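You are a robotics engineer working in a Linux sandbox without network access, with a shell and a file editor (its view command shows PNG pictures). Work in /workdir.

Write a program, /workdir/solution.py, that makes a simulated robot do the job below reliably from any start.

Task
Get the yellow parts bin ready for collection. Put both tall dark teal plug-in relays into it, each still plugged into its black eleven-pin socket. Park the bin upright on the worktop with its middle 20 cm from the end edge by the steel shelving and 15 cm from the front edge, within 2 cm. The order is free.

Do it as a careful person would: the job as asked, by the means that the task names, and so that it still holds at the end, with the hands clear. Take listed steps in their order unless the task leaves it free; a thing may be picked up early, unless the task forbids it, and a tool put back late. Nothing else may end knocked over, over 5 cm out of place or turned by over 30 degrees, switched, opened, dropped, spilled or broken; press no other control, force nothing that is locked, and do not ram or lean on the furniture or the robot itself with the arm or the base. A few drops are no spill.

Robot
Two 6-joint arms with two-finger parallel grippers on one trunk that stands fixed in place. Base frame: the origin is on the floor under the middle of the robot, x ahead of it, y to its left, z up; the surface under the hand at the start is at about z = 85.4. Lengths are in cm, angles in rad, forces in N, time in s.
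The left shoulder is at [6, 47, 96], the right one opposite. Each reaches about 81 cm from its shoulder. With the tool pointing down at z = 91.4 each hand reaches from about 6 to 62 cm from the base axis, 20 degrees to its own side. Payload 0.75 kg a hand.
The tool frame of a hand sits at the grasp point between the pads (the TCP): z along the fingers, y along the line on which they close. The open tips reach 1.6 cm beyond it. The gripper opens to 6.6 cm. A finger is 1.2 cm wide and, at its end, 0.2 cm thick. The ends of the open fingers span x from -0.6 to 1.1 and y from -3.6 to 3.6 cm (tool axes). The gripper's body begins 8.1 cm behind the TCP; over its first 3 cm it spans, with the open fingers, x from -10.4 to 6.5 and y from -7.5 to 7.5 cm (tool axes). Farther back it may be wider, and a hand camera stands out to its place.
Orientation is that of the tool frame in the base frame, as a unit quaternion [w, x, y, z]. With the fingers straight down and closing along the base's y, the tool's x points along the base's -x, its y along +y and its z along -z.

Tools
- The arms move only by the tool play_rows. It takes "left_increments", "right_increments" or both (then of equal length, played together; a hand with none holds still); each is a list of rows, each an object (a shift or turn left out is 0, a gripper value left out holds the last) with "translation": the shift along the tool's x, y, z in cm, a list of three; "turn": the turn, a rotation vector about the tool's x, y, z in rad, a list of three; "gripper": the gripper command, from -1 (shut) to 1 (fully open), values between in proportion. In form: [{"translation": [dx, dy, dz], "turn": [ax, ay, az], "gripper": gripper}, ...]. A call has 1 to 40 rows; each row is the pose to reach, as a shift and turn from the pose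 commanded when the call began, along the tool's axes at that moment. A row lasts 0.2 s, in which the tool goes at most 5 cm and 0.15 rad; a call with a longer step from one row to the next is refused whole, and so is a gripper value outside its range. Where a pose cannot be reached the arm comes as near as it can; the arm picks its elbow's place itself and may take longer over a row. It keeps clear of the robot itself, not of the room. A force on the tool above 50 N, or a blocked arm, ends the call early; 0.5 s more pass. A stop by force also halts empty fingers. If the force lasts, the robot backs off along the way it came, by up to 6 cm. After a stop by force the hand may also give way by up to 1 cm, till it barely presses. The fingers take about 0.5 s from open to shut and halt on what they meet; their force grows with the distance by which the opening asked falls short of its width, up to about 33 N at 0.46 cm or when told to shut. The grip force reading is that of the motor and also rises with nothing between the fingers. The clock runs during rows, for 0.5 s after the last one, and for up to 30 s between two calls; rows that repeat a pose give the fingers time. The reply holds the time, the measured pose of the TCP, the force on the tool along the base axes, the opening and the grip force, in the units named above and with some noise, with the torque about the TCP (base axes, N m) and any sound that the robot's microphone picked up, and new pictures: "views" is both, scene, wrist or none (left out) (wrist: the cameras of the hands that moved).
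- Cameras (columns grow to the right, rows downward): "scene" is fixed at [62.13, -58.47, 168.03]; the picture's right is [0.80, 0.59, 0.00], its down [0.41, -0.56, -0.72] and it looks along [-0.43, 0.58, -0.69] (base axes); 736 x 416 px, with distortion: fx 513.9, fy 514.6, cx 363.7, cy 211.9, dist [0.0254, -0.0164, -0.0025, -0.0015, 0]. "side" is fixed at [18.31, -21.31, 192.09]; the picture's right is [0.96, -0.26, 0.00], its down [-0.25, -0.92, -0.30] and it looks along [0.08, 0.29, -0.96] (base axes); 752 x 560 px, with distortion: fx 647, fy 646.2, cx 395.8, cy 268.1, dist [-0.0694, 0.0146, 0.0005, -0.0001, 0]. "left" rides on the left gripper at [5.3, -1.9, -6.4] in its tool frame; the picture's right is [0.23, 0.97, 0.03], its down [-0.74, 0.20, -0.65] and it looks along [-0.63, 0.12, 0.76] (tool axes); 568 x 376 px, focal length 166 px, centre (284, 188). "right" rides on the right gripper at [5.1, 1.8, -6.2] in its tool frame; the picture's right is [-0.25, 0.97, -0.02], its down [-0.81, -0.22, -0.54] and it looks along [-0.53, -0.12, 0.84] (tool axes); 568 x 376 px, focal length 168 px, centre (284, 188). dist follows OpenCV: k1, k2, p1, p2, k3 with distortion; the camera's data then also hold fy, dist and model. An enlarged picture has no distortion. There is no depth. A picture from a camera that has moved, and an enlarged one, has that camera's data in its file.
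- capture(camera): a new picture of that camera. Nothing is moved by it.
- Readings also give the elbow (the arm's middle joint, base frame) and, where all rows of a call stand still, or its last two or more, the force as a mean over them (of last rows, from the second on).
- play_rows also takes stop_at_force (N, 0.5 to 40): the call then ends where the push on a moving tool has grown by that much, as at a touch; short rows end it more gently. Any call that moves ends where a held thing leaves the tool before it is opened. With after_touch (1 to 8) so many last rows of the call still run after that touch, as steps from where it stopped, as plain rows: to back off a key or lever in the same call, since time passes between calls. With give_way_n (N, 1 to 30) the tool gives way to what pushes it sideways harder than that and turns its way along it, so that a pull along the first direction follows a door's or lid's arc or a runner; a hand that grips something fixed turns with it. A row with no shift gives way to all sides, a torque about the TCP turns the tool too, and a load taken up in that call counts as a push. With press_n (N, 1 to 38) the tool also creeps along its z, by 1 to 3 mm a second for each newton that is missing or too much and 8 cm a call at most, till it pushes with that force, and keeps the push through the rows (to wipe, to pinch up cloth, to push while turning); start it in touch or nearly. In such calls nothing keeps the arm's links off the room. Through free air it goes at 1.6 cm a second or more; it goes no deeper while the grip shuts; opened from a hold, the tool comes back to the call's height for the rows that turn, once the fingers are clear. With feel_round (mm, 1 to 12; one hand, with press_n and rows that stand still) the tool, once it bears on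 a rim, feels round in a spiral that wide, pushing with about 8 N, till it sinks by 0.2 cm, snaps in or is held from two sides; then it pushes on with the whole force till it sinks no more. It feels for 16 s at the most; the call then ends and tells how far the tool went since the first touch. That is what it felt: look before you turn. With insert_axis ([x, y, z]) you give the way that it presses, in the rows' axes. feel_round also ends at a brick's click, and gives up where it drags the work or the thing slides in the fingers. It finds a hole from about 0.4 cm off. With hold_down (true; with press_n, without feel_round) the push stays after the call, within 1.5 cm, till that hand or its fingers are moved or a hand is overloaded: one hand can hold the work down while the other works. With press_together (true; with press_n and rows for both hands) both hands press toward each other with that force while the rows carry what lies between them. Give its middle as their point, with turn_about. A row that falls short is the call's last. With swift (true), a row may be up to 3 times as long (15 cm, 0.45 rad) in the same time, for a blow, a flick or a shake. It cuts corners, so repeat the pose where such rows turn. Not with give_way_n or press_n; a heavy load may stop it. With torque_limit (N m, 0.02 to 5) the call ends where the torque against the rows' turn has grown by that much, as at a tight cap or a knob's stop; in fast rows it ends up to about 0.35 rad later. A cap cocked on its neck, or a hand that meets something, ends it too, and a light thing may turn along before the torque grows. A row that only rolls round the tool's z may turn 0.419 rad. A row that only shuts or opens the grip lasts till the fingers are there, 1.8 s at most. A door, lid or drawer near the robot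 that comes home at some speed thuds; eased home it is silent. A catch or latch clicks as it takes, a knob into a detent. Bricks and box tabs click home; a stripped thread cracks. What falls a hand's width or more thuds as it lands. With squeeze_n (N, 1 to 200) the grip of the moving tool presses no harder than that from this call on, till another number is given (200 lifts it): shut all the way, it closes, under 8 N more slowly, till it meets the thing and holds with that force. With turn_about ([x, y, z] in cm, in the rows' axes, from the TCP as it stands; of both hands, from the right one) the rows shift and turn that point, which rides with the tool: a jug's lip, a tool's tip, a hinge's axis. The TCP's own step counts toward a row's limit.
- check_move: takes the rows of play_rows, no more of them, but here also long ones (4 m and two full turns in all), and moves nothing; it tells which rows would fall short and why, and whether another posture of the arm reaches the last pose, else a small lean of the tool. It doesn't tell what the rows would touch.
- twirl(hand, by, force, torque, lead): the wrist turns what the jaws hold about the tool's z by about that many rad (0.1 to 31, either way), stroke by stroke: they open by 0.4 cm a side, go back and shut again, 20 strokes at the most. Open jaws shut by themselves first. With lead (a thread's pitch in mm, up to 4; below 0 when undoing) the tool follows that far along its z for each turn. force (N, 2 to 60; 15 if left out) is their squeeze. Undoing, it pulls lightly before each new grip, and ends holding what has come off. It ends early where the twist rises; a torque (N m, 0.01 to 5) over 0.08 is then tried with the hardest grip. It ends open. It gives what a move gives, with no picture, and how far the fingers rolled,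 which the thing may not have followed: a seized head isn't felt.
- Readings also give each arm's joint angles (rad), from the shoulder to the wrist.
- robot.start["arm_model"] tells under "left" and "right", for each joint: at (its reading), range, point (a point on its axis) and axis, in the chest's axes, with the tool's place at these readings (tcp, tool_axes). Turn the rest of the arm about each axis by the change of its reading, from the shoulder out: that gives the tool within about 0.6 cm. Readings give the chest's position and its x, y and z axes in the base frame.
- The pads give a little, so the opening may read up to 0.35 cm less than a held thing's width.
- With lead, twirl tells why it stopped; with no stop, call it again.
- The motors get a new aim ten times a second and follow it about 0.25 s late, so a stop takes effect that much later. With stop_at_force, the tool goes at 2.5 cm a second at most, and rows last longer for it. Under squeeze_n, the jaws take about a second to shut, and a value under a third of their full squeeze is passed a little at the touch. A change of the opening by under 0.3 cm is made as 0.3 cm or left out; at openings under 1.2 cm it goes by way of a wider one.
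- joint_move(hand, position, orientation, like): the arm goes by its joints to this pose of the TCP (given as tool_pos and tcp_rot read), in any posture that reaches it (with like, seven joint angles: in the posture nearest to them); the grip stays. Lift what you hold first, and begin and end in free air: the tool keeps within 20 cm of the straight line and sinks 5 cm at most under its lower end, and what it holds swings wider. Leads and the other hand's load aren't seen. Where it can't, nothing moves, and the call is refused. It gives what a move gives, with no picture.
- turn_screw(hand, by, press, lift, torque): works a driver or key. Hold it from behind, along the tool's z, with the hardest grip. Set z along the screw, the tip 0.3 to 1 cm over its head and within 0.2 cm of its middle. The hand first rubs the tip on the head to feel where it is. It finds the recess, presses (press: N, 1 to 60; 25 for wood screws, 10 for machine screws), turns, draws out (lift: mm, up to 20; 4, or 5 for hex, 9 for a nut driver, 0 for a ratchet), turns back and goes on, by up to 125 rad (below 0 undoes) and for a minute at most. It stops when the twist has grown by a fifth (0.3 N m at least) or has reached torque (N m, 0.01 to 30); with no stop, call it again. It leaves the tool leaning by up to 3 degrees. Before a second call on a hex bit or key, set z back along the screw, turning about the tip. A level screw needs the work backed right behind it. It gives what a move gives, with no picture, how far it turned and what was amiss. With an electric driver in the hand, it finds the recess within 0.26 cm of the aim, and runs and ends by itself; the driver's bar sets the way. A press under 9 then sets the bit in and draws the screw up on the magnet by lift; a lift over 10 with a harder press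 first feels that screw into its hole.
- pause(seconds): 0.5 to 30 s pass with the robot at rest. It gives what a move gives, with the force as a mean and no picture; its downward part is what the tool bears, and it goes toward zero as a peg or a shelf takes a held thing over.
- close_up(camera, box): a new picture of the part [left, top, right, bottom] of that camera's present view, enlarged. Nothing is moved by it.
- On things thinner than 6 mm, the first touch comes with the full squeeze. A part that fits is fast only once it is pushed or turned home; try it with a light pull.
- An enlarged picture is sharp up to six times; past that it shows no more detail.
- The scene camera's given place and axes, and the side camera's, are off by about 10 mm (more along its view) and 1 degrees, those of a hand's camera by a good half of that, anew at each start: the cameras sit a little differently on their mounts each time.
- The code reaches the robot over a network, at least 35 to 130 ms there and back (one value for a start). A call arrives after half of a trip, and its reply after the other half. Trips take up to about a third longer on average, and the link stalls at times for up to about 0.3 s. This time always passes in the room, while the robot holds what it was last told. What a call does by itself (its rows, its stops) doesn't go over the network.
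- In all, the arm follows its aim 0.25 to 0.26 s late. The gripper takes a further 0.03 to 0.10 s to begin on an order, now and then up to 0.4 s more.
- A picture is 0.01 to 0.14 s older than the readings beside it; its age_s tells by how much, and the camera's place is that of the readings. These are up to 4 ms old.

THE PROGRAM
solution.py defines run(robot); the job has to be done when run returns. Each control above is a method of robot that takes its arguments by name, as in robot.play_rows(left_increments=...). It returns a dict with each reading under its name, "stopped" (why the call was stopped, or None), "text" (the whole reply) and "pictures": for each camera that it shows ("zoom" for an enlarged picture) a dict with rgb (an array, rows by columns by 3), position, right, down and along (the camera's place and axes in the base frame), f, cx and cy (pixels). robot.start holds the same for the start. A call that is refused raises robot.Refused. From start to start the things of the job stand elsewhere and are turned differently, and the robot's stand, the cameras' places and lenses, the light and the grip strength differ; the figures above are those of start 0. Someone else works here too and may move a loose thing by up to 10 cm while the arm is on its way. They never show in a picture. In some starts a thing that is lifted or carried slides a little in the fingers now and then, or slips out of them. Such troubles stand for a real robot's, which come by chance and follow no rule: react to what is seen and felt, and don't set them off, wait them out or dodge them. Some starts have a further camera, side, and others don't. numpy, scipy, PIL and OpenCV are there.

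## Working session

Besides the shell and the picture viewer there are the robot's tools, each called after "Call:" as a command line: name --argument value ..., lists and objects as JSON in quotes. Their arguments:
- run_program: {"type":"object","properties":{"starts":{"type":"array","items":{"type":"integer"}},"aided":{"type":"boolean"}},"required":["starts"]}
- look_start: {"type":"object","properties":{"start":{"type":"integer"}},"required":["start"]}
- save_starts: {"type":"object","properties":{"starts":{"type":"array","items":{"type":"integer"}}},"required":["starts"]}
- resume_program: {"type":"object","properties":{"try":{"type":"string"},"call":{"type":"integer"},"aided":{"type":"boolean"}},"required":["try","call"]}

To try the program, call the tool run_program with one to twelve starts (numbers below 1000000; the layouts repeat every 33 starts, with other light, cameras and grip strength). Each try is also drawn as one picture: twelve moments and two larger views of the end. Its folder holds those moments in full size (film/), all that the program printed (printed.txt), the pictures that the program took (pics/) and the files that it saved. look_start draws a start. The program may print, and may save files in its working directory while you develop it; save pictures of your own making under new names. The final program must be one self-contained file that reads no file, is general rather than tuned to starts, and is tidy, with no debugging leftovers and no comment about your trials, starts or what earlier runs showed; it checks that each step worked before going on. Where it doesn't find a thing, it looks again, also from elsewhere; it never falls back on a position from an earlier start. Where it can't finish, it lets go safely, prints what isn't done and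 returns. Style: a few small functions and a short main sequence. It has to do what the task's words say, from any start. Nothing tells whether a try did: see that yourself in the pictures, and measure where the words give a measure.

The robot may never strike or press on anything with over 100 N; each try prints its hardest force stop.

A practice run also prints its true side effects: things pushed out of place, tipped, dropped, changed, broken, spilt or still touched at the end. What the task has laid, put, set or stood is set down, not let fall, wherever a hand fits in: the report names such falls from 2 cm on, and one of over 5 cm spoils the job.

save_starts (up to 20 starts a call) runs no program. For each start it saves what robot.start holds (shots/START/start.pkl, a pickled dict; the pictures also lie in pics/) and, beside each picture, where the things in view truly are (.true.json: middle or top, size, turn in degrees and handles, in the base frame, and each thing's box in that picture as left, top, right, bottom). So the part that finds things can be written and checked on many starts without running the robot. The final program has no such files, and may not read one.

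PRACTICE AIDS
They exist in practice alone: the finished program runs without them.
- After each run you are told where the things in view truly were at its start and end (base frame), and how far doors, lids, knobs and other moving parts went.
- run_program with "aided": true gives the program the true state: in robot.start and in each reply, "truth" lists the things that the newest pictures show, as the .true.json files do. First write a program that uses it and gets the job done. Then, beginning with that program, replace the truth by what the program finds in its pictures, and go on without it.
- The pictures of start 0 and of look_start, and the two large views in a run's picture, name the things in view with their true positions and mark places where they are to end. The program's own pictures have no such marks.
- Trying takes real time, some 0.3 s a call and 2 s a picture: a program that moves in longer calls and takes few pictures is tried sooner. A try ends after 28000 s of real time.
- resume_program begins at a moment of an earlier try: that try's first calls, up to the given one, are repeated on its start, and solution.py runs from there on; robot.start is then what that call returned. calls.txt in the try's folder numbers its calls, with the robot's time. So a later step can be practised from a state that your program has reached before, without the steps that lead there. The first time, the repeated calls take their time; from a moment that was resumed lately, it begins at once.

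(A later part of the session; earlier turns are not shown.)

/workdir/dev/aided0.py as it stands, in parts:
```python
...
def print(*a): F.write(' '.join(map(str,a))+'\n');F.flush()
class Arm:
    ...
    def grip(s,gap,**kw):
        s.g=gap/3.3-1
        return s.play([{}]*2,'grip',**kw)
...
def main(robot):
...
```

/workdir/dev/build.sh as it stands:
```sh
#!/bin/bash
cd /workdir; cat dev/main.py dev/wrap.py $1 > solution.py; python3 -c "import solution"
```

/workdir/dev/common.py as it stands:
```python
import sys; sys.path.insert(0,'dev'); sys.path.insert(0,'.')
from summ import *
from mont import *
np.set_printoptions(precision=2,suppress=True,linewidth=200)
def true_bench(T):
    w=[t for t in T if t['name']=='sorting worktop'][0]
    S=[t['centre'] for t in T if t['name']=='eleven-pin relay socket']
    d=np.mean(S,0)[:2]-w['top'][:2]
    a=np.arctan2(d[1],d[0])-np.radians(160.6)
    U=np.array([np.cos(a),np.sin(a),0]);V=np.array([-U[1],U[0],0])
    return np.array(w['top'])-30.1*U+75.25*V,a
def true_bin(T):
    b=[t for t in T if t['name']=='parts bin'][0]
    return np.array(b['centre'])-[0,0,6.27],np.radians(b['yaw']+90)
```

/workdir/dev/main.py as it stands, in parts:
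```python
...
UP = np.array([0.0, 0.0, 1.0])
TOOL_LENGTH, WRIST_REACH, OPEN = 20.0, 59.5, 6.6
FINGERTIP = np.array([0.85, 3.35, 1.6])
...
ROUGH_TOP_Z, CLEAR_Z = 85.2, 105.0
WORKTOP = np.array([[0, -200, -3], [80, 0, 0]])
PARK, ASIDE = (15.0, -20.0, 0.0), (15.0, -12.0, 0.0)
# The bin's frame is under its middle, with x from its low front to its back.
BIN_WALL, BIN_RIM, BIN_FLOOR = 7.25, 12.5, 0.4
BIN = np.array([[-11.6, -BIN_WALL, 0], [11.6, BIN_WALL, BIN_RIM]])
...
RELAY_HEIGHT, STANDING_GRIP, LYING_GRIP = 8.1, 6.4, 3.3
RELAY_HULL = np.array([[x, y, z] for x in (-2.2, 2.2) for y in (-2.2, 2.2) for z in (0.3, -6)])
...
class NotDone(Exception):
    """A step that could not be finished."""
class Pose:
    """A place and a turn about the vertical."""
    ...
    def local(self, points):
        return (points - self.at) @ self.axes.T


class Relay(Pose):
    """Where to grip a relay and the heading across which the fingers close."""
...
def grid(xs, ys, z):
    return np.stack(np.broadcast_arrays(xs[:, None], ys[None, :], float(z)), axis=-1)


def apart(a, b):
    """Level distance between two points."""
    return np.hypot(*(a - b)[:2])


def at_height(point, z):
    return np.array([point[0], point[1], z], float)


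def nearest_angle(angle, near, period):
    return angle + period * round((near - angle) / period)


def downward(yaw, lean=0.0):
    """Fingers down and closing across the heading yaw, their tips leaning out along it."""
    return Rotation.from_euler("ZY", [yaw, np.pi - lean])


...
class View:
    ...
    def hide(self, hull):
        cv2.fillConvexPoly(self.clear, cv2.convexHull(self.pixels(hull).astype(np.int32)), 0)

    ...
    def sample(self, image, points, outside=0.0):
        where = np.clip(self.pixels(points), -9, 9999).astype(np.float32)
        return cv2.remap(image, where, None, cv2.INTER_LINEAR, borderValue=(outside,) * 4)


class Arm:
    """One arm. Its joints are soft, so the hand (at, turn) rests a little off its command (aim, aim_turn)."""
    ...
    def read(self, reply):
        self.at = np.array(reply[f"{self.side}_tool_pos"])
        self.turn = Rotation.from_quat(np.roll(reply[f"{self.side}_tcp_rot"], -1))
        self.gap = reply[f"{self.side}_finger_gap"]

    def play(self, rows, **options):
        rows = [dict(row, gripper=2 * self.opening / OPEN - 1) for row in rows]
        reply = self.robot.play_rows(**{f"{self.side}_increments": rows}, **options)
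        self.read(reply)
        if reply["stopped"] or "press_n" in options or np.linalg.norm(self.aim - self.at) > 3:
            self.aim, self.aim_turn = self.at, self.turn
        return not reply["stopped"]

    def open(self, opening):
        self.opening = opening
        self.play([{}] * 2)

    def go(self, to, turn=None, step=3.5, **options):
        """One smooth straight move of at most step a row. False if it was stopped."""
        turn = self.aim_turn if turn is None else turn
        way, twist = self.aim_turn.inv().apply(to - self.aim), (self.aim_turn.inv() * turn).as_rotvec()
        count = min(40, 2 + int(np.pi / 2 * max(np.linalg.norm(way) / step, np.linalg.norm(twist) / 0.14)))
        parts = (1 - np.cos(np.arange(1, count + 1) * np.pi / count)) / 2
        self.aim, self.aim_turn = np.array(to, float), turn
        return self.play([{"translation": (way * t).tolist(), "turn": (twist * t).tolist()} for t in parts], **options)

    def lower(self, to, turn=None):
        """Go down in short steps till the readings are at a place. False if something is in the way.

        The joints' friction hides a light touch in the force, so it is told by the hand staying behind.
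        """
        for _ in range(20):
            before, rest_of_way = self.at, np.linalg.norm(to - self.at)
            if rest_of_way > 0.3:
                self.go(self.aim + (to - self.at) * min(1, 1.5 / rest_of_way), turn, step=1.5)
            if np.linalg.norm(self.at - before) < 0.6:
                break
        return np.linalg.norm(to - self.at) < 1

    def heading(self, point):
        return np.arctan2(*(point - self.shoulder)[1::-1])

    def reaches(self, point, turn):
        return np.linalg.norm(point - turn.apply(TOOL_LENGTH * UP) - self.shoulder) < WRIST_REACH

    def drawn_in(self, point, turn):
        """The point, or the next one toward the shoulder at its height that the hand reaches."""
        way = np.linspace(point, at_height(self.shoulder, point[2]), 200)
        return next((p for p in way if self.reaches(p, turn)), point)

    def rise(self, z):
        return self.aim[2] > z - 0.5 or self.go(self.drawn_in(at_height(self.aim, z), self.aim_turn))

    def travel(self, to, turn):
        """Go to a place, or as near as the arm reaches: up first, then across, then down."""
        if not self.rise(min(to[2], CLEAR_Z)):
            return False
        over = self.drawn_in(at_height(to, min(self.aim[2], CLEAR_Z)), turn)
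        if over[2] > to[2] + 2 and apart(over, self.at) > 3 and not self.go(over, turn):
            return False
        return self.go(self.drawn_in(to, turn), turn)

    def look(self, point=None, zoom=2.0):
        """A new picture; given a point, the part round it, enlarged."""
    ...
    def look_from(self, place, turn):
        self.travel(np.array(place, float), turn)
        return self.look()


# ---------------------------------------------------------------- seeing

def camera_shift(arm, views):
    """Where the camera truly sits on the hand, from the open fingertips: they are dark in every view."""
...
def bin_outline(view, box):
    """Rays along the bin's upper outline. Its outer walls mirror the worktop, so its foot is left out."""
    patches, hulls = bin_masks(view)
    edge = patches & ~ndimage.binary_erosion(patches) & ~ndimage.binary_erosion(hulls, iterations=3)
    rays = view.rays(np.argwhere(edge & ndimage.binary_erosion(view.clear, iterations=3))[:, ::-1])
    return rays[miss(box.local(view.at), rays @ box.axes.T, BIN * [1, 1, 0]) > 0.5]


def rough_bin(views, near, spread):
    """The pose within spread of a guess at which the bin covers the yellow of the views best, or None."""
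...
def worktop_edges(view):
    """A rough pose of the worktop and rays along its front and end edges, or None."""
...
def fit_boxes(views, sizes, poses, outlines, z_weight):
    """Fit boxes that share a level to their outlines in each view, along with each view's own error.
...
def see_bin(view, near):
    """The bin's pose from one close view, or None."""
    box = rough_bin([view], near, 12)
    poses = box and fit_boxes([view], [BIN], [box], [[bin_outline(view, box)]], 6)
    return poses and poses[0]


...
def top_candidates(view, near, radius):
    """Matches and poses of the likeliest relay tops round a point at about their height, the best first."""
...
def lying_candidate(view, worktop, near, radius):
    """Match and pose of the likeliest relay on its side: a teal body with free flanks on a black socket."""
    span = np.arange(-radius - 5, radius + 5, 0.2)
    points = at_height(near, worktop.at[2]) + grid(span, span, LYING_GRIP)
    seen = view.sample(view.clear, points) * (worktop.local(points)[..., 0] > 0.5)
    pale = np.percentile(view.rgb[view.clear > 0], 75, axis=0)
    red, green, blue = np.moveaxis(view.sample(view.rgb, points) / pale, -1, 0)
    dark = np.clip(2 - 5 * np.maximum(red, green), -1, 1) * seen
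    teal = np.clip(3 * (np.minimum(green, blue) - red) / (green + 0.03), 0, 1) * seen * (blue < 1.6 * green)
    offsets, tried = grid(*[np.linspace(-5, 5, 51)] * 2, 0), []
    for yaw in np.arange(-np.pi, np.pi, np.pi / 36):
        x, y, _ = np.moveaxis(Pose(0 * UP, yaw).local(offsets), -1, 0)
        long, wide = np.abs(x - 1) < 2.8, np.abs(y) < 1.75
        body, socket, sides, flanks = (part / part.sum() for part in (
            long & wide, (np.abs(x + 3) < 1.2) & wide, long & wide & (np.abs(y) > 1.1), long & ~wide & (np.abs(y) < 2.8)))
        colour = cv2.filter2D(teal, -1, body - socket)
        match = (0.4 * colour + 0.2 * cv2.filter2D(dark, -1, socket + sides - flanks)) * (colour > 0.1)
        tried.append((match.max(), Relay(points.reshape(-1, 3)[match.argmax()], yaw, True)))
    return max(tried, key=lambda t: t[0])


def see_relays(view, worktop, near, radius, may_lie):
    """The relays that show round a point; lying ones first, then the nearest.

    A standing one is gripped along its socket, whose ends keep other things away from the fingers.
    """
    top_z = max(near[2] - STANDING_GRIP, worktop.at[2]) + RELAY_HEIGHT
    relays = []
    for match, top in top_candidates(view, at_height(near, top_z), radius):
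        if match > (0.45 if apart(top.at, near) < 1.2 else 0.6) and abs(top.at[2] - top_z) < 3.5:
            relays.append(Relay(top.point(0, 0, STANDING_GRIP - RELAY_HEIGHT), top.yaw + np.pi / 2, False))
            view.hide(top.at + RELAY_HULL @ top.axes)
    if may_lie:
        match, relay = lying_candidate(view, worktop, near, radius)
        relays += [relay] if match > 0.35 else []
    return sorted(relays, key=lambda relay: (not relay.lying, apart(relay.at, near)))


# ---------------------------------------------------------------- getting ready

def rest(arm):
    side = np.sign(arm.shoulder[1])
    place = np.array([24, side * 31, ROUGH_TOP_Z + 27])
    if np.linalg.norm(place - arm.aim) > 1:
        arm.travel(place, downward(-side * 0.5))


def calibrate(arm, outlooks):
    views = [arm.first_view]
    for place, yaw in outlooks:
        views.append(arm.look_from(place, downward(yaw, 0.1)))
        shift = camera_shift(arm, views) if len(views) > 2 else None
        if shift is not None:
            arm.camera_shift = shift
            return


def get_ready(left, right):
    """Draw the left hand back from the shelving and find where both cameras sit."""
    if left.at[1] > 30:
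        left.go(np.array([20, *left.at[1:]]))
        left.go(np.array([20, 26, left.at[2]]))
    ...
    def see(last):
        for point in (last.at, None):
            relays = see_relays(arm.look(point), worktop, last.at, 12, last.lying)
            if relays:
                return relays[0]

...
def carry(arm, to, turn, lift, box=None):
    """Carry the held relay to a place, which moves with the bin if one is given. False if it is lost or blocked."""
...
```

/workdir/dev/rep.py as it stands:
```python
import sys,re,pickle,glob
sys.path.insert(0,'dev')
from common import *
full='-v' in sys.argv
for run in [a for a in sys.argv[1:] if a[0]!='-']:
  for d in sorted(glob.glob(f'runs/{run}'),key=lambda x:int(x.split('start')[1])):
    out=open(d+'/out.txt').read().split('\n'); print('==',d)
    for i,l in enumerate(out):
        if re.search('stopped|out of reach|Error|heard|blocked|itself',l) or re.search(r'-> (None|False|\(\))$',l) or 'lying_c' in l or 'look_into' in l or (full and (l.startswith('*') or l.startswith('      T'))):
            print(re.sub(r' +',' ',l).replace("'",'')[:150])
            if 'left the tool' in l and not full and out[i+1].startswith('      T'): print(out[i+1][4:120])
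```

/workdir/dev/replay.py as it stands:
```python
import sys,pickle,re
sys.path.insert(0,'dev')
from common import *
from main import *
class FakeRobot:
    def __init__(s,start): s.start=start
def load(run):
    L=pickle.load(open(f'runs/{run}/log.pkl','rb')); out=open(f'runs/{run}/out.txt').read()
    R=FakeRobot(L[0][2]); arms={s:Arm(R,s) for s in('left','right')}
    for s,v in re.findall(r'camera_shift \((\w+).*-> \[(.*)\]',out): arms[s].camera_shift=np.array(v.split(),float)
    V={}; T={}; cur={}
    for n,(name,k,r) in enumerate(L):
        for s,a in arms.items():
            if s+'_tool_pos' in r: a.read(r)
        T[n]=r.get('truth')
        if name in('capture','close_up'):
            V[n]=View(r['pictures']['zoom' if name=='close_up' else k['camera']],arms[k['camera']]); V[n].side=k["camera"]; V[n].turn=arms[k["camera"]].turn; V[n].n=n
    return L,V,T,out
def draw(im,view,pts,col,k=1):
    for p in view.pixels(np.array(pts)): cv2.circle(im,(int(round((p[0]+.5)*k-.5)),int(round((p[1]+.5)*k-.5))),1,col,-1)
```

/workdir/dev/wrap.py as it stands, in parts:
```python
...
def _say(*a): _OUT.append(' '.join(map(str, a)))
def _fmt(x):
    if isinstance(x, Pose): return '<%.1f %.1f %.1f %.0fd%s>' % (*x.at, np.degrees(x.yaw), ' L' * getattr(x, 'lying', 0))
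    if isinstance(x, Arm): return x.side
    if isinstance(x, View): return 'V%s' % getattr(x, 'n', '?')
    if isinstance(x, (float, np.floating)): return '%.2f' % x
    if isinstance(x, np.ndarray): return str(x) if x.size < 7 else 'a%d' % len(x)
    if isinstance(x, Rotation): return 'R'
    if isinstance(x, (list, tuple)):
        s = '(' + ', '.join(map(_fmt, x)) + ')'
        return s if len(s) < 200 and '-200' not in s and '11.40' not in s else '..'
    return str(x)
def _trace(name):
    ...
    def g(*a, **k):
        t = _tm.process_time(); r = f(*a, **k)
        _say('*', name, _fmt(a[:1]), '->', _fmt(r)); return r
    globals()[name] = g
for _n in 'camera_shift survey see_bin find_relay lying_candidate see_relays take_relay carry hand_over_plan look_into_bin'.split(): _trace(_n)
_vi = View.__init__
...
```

View /workdir/m.png

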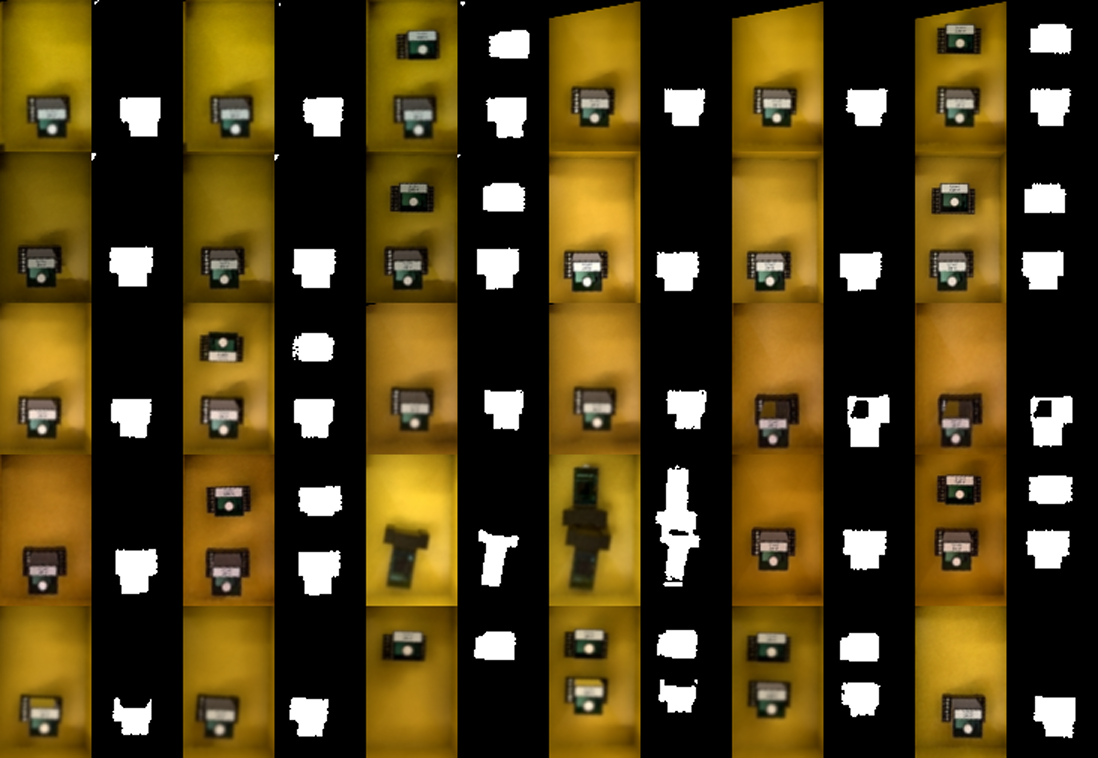

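```bash
cd /workdir && python3 - <<'E'
s=open('dev/main.py').read()
def rep(a,b):
    global s
    assert s.count(a)==1,(s.count(a),a)
    s=s.replace(a,b)
rep('''    seen = view.sample(view.clear, points) * (worktop.local(points)[..., 0] > 0.5)
''','''    back, along, _ = np.moveaxis(worktop.local(points), -1, 0)
    seen = view.sample(view.clear, points) * (back > 0.5) * (along < -8)
''')
rep('''TOOL_LENGTH, WRIST_REACH, OPEN = 20.0, 59.5, 6.6''','''TOOL_LENGTH, WRIST_REACH, OPEN, LEFT_LEAN = 20.0, 59.5, 6.6, 0.2''')
a=s.index('def see_relays(')
s=s[:a]+'''def see_relays(view, worktop, near, radius, may_lie):
    """The relays that show round a point.

    A standing one is to be gripped along its socket, whose ends keep other things away from the fingers.
    """
    top_z = max(near[2] - STANDING_GRIP, worktop.at[2]) + RELAY_HEIGHT
    relays = []
    for match, top in top_candidates(view, at_height(near, top_z), radius):
        is_new = all(apart(top.at, relay.at) > 2.5 for relay in relays)
        if is_new and match > (0.62 if apart(top.at, near) < 2 else 0.74) and abs(top.at[2] - top_z) < 3.5:
            relays.append(Relay(top.point(0, 0, STANDING_GRIP - RELAY_HEIGHT), top.yaw + np.pi / 2, False))
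            view.hide(top.at + RELAY_HULL @ top.axes)
    if may_lie:
        match, relay = lying_candidate(view, worktop, near, radius)
        relays += [relay] if match > 0.35 else []
    return relays


# ---------------------------------------------------------------- moves for all steps

def rest(arm):
    side = np.sign(arm.shoulder[1])
    place = np.array([24, side * 31, ROUGH_TOP_Z + 27])
    if np.linalg.norm(place - arm.aim) > 1:
        arm.travel(place, downward(-side * 0.5))


def close_in(arm, thing, grip, see, heights, steady):
    """Come down over a thing and, once two looks in a row agree, grip it. Gives its pose, or None."""
    height = heights[0]
    for _ in range(7):
        place, turn = grip(thing)
        last, thing = thing, arm.travel(place + height * UP, turn) and see(thing)
        if not thing or not arm.reaches(*grip(thing)):
            return None
        if height == heights[1] and apart(last.at, thing.at) < steady:
            if not arm.lower(*grip(thing)):
                return None
            arm.open(0)
            return thing
        height = heights[1] if apart(last.at, thing.at) < 3 else heights[0]


def set_down(arm):
    """Press what the hand holds down lightly till it rests."""
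    before = np.inf
    while arm.opening == 0 and arm.gap > 0.1 and before - arm.at[2] > 0.5:
        before = arm.at[2]
        arm.play([{}] * 10, press_n=5, insert_axis=arm.aim_turn.inv().apply(-UP).tolist())


def let_go(arm):
    """Open the fingers no wider than needed and draw them out upward."""
    arm.open(min(OPEN, max(5, arm.gap + 1)))
    arm.rise(min(arm.at[2] + 6, CLEAR_Z))
    arm.opening = OPEN
    arm.rise(CLEAR_Z)


# ---------------------------------------------------------------- getting ready

def calibrate(arm, outlooks):
    views = [arm.first_view]
    for place, yaw in outlooks:
        views.append(arm.look_from(place, downward(yaw, 0.1)))
        shift = camera_shift(arm, views) if len(views) > 2 else None
        if shift is not None:
            arm.camera_shift = shift
            return


def get_ready(cell):
    """Draw the left hand back from the shelving; find where the cameras sit, and the worktop's corner."""
    left, right = cell.left, cell.right
    if left.at[1] > 30:
        left.go(np.array([20, *left.at[1:]]))
        left.go(np.array([20, 26, left.at[2]]))
    rest(right)
    calibrate(left, [((27, 14, 115), 0), ((27, 26, 117), -0.4), ((32, 22, 114), 0.2)])
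    calibrate(right, [((36, -14, 110), 0.7), ((30, -12, 111), 0.3), ((38, -20, 112), 0.9)])
    for place in ((24, 26, 116), (18, 32, 115), (32, 18, 114)):
        edges = worktop_edges(left.look_from(place, downward(0)))
        if edges:
            cell.worktop = edges[0]
            return
    raise NotDone("the worktop's corner was not found")


# ---------------------------------------------------------------- the bin

def survey(cell):
    """Measure the worktop and the bin together, in views over the corner and along the front edge."""
    rest(cell.right)
    worktop = cell.worktop
    for back, height in ((4, 27), (-1, 30), (8, 25)):
        views = [cell.left.look_from(worktop.point(back, y, height), downward(worktop.yaw + yaw))
                 for y, yaw in ((-9, -0.2), (-22, -0.15), (-39, 0))]
        edges = [worktop_edges(view) for view in views]
        box = rough_bin(views, Pose(worktop.point(20, -30, 0), worktop.yaw), 22)
        if box and sum(map(bool, edges)) >= 2:
            outlines = [[e[1] if e else np.empty((0, 3)) for e in edges], [bin_outline(view, box) for view in views]]
            poses = fit_boxes(views, (WORKTOP, BIN), (worktop, box), outlines, 1.2)
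            if poses:
                cell.worktop, cell.bin = poses
                return
    raise NotDone("the bin or the worktop's edges could not be measured")


def wall_grip(arm, box):
    """Place and turn for pinching the near side wall, as close to its middle as the arm reaches."""
    side = np.sign(box.local(arm.shoulder)[1])
    grips = [(box.point(along, side * BIN_WALL, BIN_RIM - 1.3), downward(box.yaw, lean))
             for along, lean in ((0, 0), (0, 0.25), (-4, 0.25), (-8, 0.25), (-8, 0.5), (-8, 0.7))]
    return next(((place, turn) for place, turn in grips if arm.reaches(place + 6 * UP, turn)), grips[-1])


def slide_bin(arm, box, goal):
    """Slide the pinched bin toward the front till it is level with the goal, then along to it."""
    held, turn, z = box.local(arm.at), arm.aim_turn, arm.aim[2]
    offset = goal.local(box.at)
    stops = [Pose(goal.point(0, offset[1], 0), goal.yaw)] if offset[0] > 1.5 and abs(offset[1]) > 3 else []
    for stop in [box, *stops, goal]:
        place, new_turn = at_height(stop.point(*held), z + 1.2), Rotation.from_euler("z", stop.yaw - box.yaw) * turn
        if not 0.1 < arm.gap < 1.2 or not arm.go(place, new_turn, step=1.5):
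            return
    arm.go(at_height(arm.aim + place - arm.at, z), step=1)


def move_bin(arm, box, goal):
    seen = close_in(arm, box, lambda box: wall_grip(arm, box), lambda box: see_bin(arm.look(), box), (14, 6), 0.8)
    if seen:
        # The survey shares its errors with the goal, so it counts unless the bin has moved since.
        slide_bin(arm, box if apart(seen.at, box.at) < 2.5 else seen, goal)
    arm.open(OPEN)
    arm.rise(CLEAR_Z)


def park_bin(cell, place, within):
    """Move the bin till a survey finds it at a place on the worktop."""
    for tries_left in range(6, -1, -1):
        survey(cell)
        goal = Pose(cell.worktop.point(*place), cell.worktop.yaw)
        if apart(cell.bin.at, goal.at) < (within if tries_left > 2 else 1.6):
            return
        if tries_left and cell.left.reaches(*wall_grip(cell.left, cell.bin)):
            move_bin(cell.left, cell.bin, goal)
        elif tries_left:
            rest(cell.left)
            move_bin(cell.right, cell.bin, Pose(goal.point(0, goal.local(cell.bin.at)[1], 0), goal.yaw))
    raise NotDone("the bin is not at its place")


def view_into_bin(cell):
    """A view down into the bin, wherever it stands by now."""
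    for _ in range(4):
        last = cell.bin
        view = cell.left.look_from(last.point(1, 0, BIN_RIM + 15), downward(last.yaw, -0.1))
        cell.bin = see_bin(view, last)
        if not cell.bin:
            survey(cell)
        elif apart(cell.bin.at, last.at) < 3:
            return view
    raise NotDone("the bin was lost from sight")


def look_into_bin(cell):
    """The area in the bin that is not yellow, and a free place on its floor."""
    view = view_into_bin(cell)
    floor = grid(np.linspace(-10, 10, 101), np.linspace(-6, 6, 61), RELAY_HEIGHT / 2)
    points = cell.bin.at + floor @ cell.bin.axes
    red, green, blue = np.moveaxis(view.sample(view.rgb, points), -1, 0)
    yellow = (np.minimum(red, green) - blue) / (red + 20)
    taken = (yellow < 0.5 * np.median(yellow)) | (red < 0.3 * np.median(red))
    taken = ndimage.binary_opening(taken & (view.sample(view.clear, points) > 0))
    room = 0.2 * ndimage.distance_transform_edt(~taken) if taken.any() else np.full(taken.shape, 9.0)
    merit = np.minimum(room, 5) - 0.3 * np.abs(np.abs(floor[..., 0]) - 4.5) + 0.02 * floor[..., 0]
    merit[(np.abs(floor[..., 0]) > 6.5) | (np.abs(floor[..., 1]) > 0.1)] = -9
    return taken.sum() * 0.2 ** 2, Relay(points.reshape(-1, 3)[merit.argmax()], cell.bin.yaw, False)


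# ---------------------------------------------------------------- the relays

def relays_round(cell, place, may_lie):
    """Look down at a place with the nearer hand. Gives the relays there that are outside the bin."""
    arm, other = sorted((cell.left, cell.right), key=lambda arm: apart(arm.shoulder, place))
    place = at_height(place, cell.worktop.at[2] + STANDING_GRIP)
    rest(other)
    arm.travel(place + 19 * UP, downward(0))
    return outside_bin(cell, see_relays(arm.look(place), cell.worktop, place, 20, may_lie))


def outside_bin(cell, relays):
    return [relay for relay in relays if np.any(np.abs(cell.bin.local(relay.at))[:2] > BIN[1, :2])]


def find_relay(cell):
    """The relay nearest to the bin's end of the worktop, round where one was let go or else along the front."""
    searches = [([place + [5, -4, 0], place + [0, 4, 0]], True) for place in cell.let_go_at[:-3:-1]]
    searches += [([cell.worktop.point(back, y - cell.worktop.at[1], 0)], may_lie)
                 for may_lie, back, y in product((bool(searches), True), (10, 16), (-22, -4, 10, -42))]
    for places, may_lie in searches:
        relays = [relay for place in places for relay in relays_round(cell, place, may_lie)]
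        if relays:
            return max(relays, key=lambda relay: relay.at[1])
    raise NotDone("a relay was not found")


def relay_grip(arm, relay, lean):
    """Place and turn for gripping a relay; a standing one by its other faces if the arm reaches only those."""
    for period in (np.pi, np.pi if relay.lying else np.pi / 2):
        turn = downward(nearest_angle(relay.yaw, arm.heading(relay.at), period), lean)
        if arm.reaches(relay.at + 5.5 * UP, turn):
            break
    return relay.at, turn


def reaches_relay(arm, relay, lean, above=5.5):
    place, turn = relay_grip(arm, relay, lean)
    return arm.reaches(place + above * UP, turn)


def holds_relay(arm):
    return arm.opening == 0 and 2.9 < arm.gap < 4.1


def follow_relay(cell, arm, last):
    """The relay under the hand or one that stands in its way, or None. From aside too, as lamps glare on its top."""
    over, relays = arm.aim, []
    for shift in ((0, 0, 0), (-3, 0, 2), (0, 3, 2)):
        arm.travel(over + shift, arm.aim_turn)
        for point in (last.at, None):
            relays = relays or outside_bin(cell, see_relays(arm.look(point), cell.worktop, last.at, 15, last.lying))
        if relays:
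            arm.travel(over, arm.aim_turn)
            return max(relays, key=lambda relay: relay.at[1] - 0.3 * apart(relay.at, last.at))


def relay_has_slid(arm):
    """Whether the held relay's top shows down at the fingertips."""
    match, top = top_candidates(arm.look(), arm.at - 0.8 * UP, 3)[0]
    return match > 0.7 and top.at[2] < arm.at[2] + 0.3


def bin_has_moved(cell):
    """Whether the bin has left its place under the loaded left hand, which hides its back."""
    seen = see_bin(cell.left.look(), cell.bin)
    return not seen or np.any(np.abs(cell.bin.local(seen.at)[:2]) > (4.5, 2)) or abs(seen.yaw - cell.bin.yaw) > 0.25


def move_relay(cell, arm, relay, target, lean, lift):
    """Set a relay down at a target, or back where it was if anything is amiss. False if it did not get there."""
    done = close_in(arm, relay, lambda relay: relay_grip(arm, relay, lean),
                    lambda relay: follow_relay(cell, arm, relay), (13, 5.5), 0.6) and holds_relay(arm)
    if done:
        start, turn, end = arm.at, arm.aim_turn, at_height(target.at, arm.at[2])
        done = (arm.rise(start[2] + lift) and holds_relay(arm) and not relay_has_slid(arm)
                and arm.carry(end + lift * UP, downward(target.yaw, lean))
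                and not (arm is cell.left and bin_has_moved(cell))
                and arm.lower(end + 4 * UP) and holds_relay(arm))
        if not done and holds_relay(arm) and arm.carry(start + lift * UP, turn):
            arm.lower(start + 4 * UP)
        set_down(arm)
        done = done and holds_relay(arm)
    cell.let_go_at.append(arm.at)
    let_go(arm)
    return done


def hand_over(cell, relay):
    """Set a relay down on the bare worktop where the left hand reaches it. Gives it there, or None."""
    rest(cell.left)
    for lean, back, y in product((0, 0.2, 0.35, 0.5), (10, 9, 8), range(-46, -39)):
        spot = Relay(at_height(cell.worktop.point(back, y, 0), relay.at[2]), cell.worktop.yaw + np.pi / 2, relay.lying)
        if reaches_relay(cell.left, spot, LEFT_LEAN, 9) and all(reaches_relay(cell.right, r, lean) for r in (relay, spot)):
            return spot if move_relay(cell, cell.right, relay, spot, lean, 6.2) else None
    raise NotDone("a relay is out of reach")


def put_in_bin(cell, relay):
    """Lift a relay into the bin, which first makes room if it is too near. Whether the relay then shows in it."""
    rest(cell.right)
    covered, place = look_into_bin(cell)
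    stand = ASIDE if cell.worktop.local(relay.at)[1] > PARK[1] - BIN_WALL - 9.5 else PARK
    if apart(cell.bin.at, cell.worktop.point(*stand)) > 3:
        park_bin(cell, stand, 1.2)
        covered, place = look_into_bin(cell)
    move_relay(cell, cell.left, relay, place, LEFT_LEAN, BIN_RIM + 5.5)
    return look_into_bin(cell)[0] > covered + 8


def load_relay(cell):
    """Get one more relay into the bin."""
    relay, cell.let_go_at = None, []
    for _ in range(12):
        relay = relay or find_relay(cell)
        if not reaches_relay(cell.left, relay, LEFT_LEAN):
            relay = hand_over(cell, relay)
        elif put_in_bin(cell, relay):
            return
        else:
            relay = None
    raise NotDone("a relay is not in the bin")


def run(robot):
    cell = Cell(robot)
    try:
        get_ready(cell)
        park_bin(cell, PARK, 0.9)
        load_relay(cell)
        load_relay(cell)
        park_bin(cell, PARK, 1.2)
    except (NotDone, robot.Refused) as problem:
        print(f"Not done: {problem}.")
        for arm in (cell.left, cell.right):
            set_down(arm)
            let_go(arm)
'''
rep('''# ---------------------------------------------------------------- seeing
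''','''class Cell:
    """The arms, and what is known of the work: the poses of the worktop and the bin, and where relays were let go."""

    def __init__(self, robot):
        self.left, self.right = Arm(robot, "left"), Arm(robot, "right")
        self.worktop, self.bin, self.let_go_at = None, None, []


# ---------------------------------------------------------------- seeing
''')
rep('''    def travel(self, to, turn):''','''    def carry(self, to, turn):
        """Go all the way up to a place's height, then across to it, or as near as the arm reaches."""
        return self.rise(to[2]) and self.go(self.drawn_in(to, turn), turn)

    def travel(self, to, turn):''')
rep('''        count = min(40, 2 + int(np.pi / 2 * max(np.linalg.norm(way) / step, np.linalg.norm(twist) / 0.14)))
''','''        steps = max(np.linalg.norm(way) / step, np.linalg.norm(twist) / 0.14)
        if steps < 0.01:
            return True
        count = min(40, 2 + int(np.pi / 2 * steps))
''')
rep('''            if rest_of_way > 0.3:
                self.go(self.aim + (to - self.at) * min(1, 1.5 / rest_of_way), turn, step=1.5)
            if np.linalg.norm(self.at - before) < 0.6:
                break
''','''            free = rest_of_way > 0.3 and self.go(self.aim + (to - self.at) * min(1, 1.5 / rest_of_way), turn, step=1.5)
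            if not free or np.linalg.norm(self.at - before) < 0.6:
                break
''')
rep('''BIN_WALL, BIN_RIM, BIN_FLOOR = 7.25, 12.5, 0.4''','''BIN_WALL, BIN_RIM = 7.25, 12.5''')
rep('''Relay(points.reshape(-1, 3)[merit.argmax()], cell.bin.yaw, False)''','''Pose(points.reshape(-1, 3)[merit.argmax()], cell.bin.yaw)''')
open('dev/main.py','w').write(s)
w=open('dev/wrap.py').read()
w=w.replace("take_relay carry hand_over_plan look_into_bin","close_in move_relay hand_over look_into_bin relay_has_slid bin_has_moved")
w=w.replace("    if isinstance(x, Arm)","    if isinstance(x, Cell): return ''\n    if isinstance(x, Arm)")
w=w.replace("_say('*', name, _fmt(a[:1]), '->', _fmt(r))","_say('*', name, _fmt(a[:1]), '->', _fmt((a[0].worktop, a[0].bin) if name == 'survey' else r))")
open('dev/wrap.py','w').write(w)
r=open('dev/rep.py').read()
r=r.replace("re.search(r'-> (None|False|\\(\\))$',l) or 'lying_c' in l or 'look_into' in l or","(re.search(r'-> (None|False|\\(\\))$',l) and '_has_' not in l) or re.search('_has_.*True',l) or re.search(r'lying_c.*\\(0.[3-9]',l) or")
open('dev/rep.py','w').write(r)
E
dev/build.sh; cat > dev/t34.py <<'E'
import sys,json,glob; sys.path.insert(0,'dev')
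from replay import *
import main
for s in range(33):
    T=[]
    for f in glob.glob(f'shots/{s}/pics/*.true.json'):
        d=json.load(open(f)); T+=d if isinstance(d,list) else d.get('things',d)
    c,a=true_bench(T); cell=Cell(FakeRobot(pickle.load(open(f'shots/{s}/start.pkl','rb'))))
    main.rest=lambda a:0; res=[]
    for e in (0,1.5):
        cell.worktop=W=Pose(c+[e,-e/2,e/2],a)
        def mv(cell,arm,relay,spot,lean,lift):
            up=cell.left.drawn_in(spot.at+18*UP,relay_grip(cell.left,spot,0.2)[1])
            res.append((W.local(spot.at)[:2].round().tolist(),lean,W.local(up)[:2].round(1).tolist()))
        main.move_relay=mv
        try: hand_over(cell,Relay(W.point(7.6,-65.5,6.4),a+np.pi/2,False))
        except NotDone: res.append('FAIL')
    if s in (0,2,3,5,6,9,21,22,25,27,28,31) or 'FAIL' in res: print(s,res)
E
python3 dev/t34.py
```

```text
0 [([8.0, -46.0], 0, [8.0, -46.0]), ([10.0, -46.0], 0.2, [8.9, -44.1])]
2 [([9.0, -40.0], 0.2, [5.6, -36.1]), 'FAIL']
3 [([10.0, -46.0], 0, [8.5, -44.0]), ([9.0, -46.0], 0, [6.8, -43.1])]
5 [([10.0, -46.0], 0, [7.3, -42.3]), ([10.0, -44.0], 0.2, [6.8, -40.0])]
6 [([10.0, -42.0], 0, [7.3, -38.6]), ([8.0, -42.0], 0, [5.0, -38.1])]
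8 [([10.0, -40.0], 0, [7.6, -35.8]), 'FAIL']
9 [([10.0, -46.0], 0.2, [8.9, -44.1]), ([9.0, -46.0], 0.2, [7.2, -42.8])]
21 [([8.0, -44.0], 0.2, [5.1, -39.7]), ([8.0, -41.0], 0.35, [5.1, -37.1])]
22 [([9.0, -42.0], 0.2, [6.1, -38.5]), ([9.0, -40.0], 0.35, [5.6, -36.2])]
25 [([8.0, -46.0], 0, [6.2, -43.5]), ([10.0, -44.0], 0.2, [6.9, -40.3])]
27 [([8.0, -40.0], 0.2, [4.8, -36.4]), 'FAIL']
28 [([10.0, -46.0], 0.35, [9.8, -45.8]), ([10.0, -46.0], 0.35, [8.3, -44.2])]
31 [([10.0, -41.0], 0, [8.3, -37.1]), ([10.0, -40.0], 0, [7.7, -35.0])]
```

```bash
cd /workdir && python3 - <<'E'
s=open('dev/main.py').read()
a='''    for lean, back, y in product((0, 0.2, 0.35, 0.5), (10, 9, 8), range(-46, -39)):'''
assert a in s
s=s.replace(a,'''    for back, lean, y in product(range(11, 5, -1), (0, 0.2, 0.35), (-42, -44, -40, -46, -48, -39)):''')
open('dev/main.py','w').write(s)
E
python3 dev/t34.py; dev/build.sh
```

```text
0 [([11.0, -48.0], 0, [9.8, -45.8]), ([11.0, -46.0], 0.2, [9.6, -43.6])]
2 [([10.0, -39.0], 0.35, [6.5, -35.2]), ([7.0, -39.0], 0.2, [3.6, -35.2])]
3 [([11.0, -48.0], 0, [8.2, -44.3]), ([11.0, -44.0], 0.2, [8.7, -41.2])]
5 [([11.0, -44.0], 0.2, [8.7, -41.1]), ([11.0, -42.0], 0.35, [8.2, -38.8])]
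6 [([11.0, -40.0], 0.2, [8.8, -37.4]), ([11.0, -39.0], 0.35, [7.8, -35.4])]
9 [([11.0, -48.0], 0.2, [8.9, -44.2]), ([11.0, -44.0], 0.35, [9.4, -41.4])]
21 [([10.0, -42.0], 0.35, [7.1, -38.1]), ([8.0, -40.0], 0.35, [5.6, -36.9])]
22 [([11.0, -40.0], 0.35, [8.1, -36.9]), ([9.0, -40.0], 0.35, [5.6, -36.2])]
25 [([11.0, -44.0], 0.2, [8.7, -41.2]), ([11.0, -42.0], 0.35, [8.2, -38.9])]
27 [([9.0, -39.0], 0.35, [5.7, -35.5]), ([6.0, -39.0], 0.2, [2.8, -35.4])]
28 [([11.0, -46.0], 0.35, [10.3, -45.2]), ([11.0, -48.0], 0.35, [7.9, -44.7])]
31 [([11.0, -40.0], 0, [9.3, -36.4]), ([11.0, -39.0], 0, [8.9, -34.6])]
```

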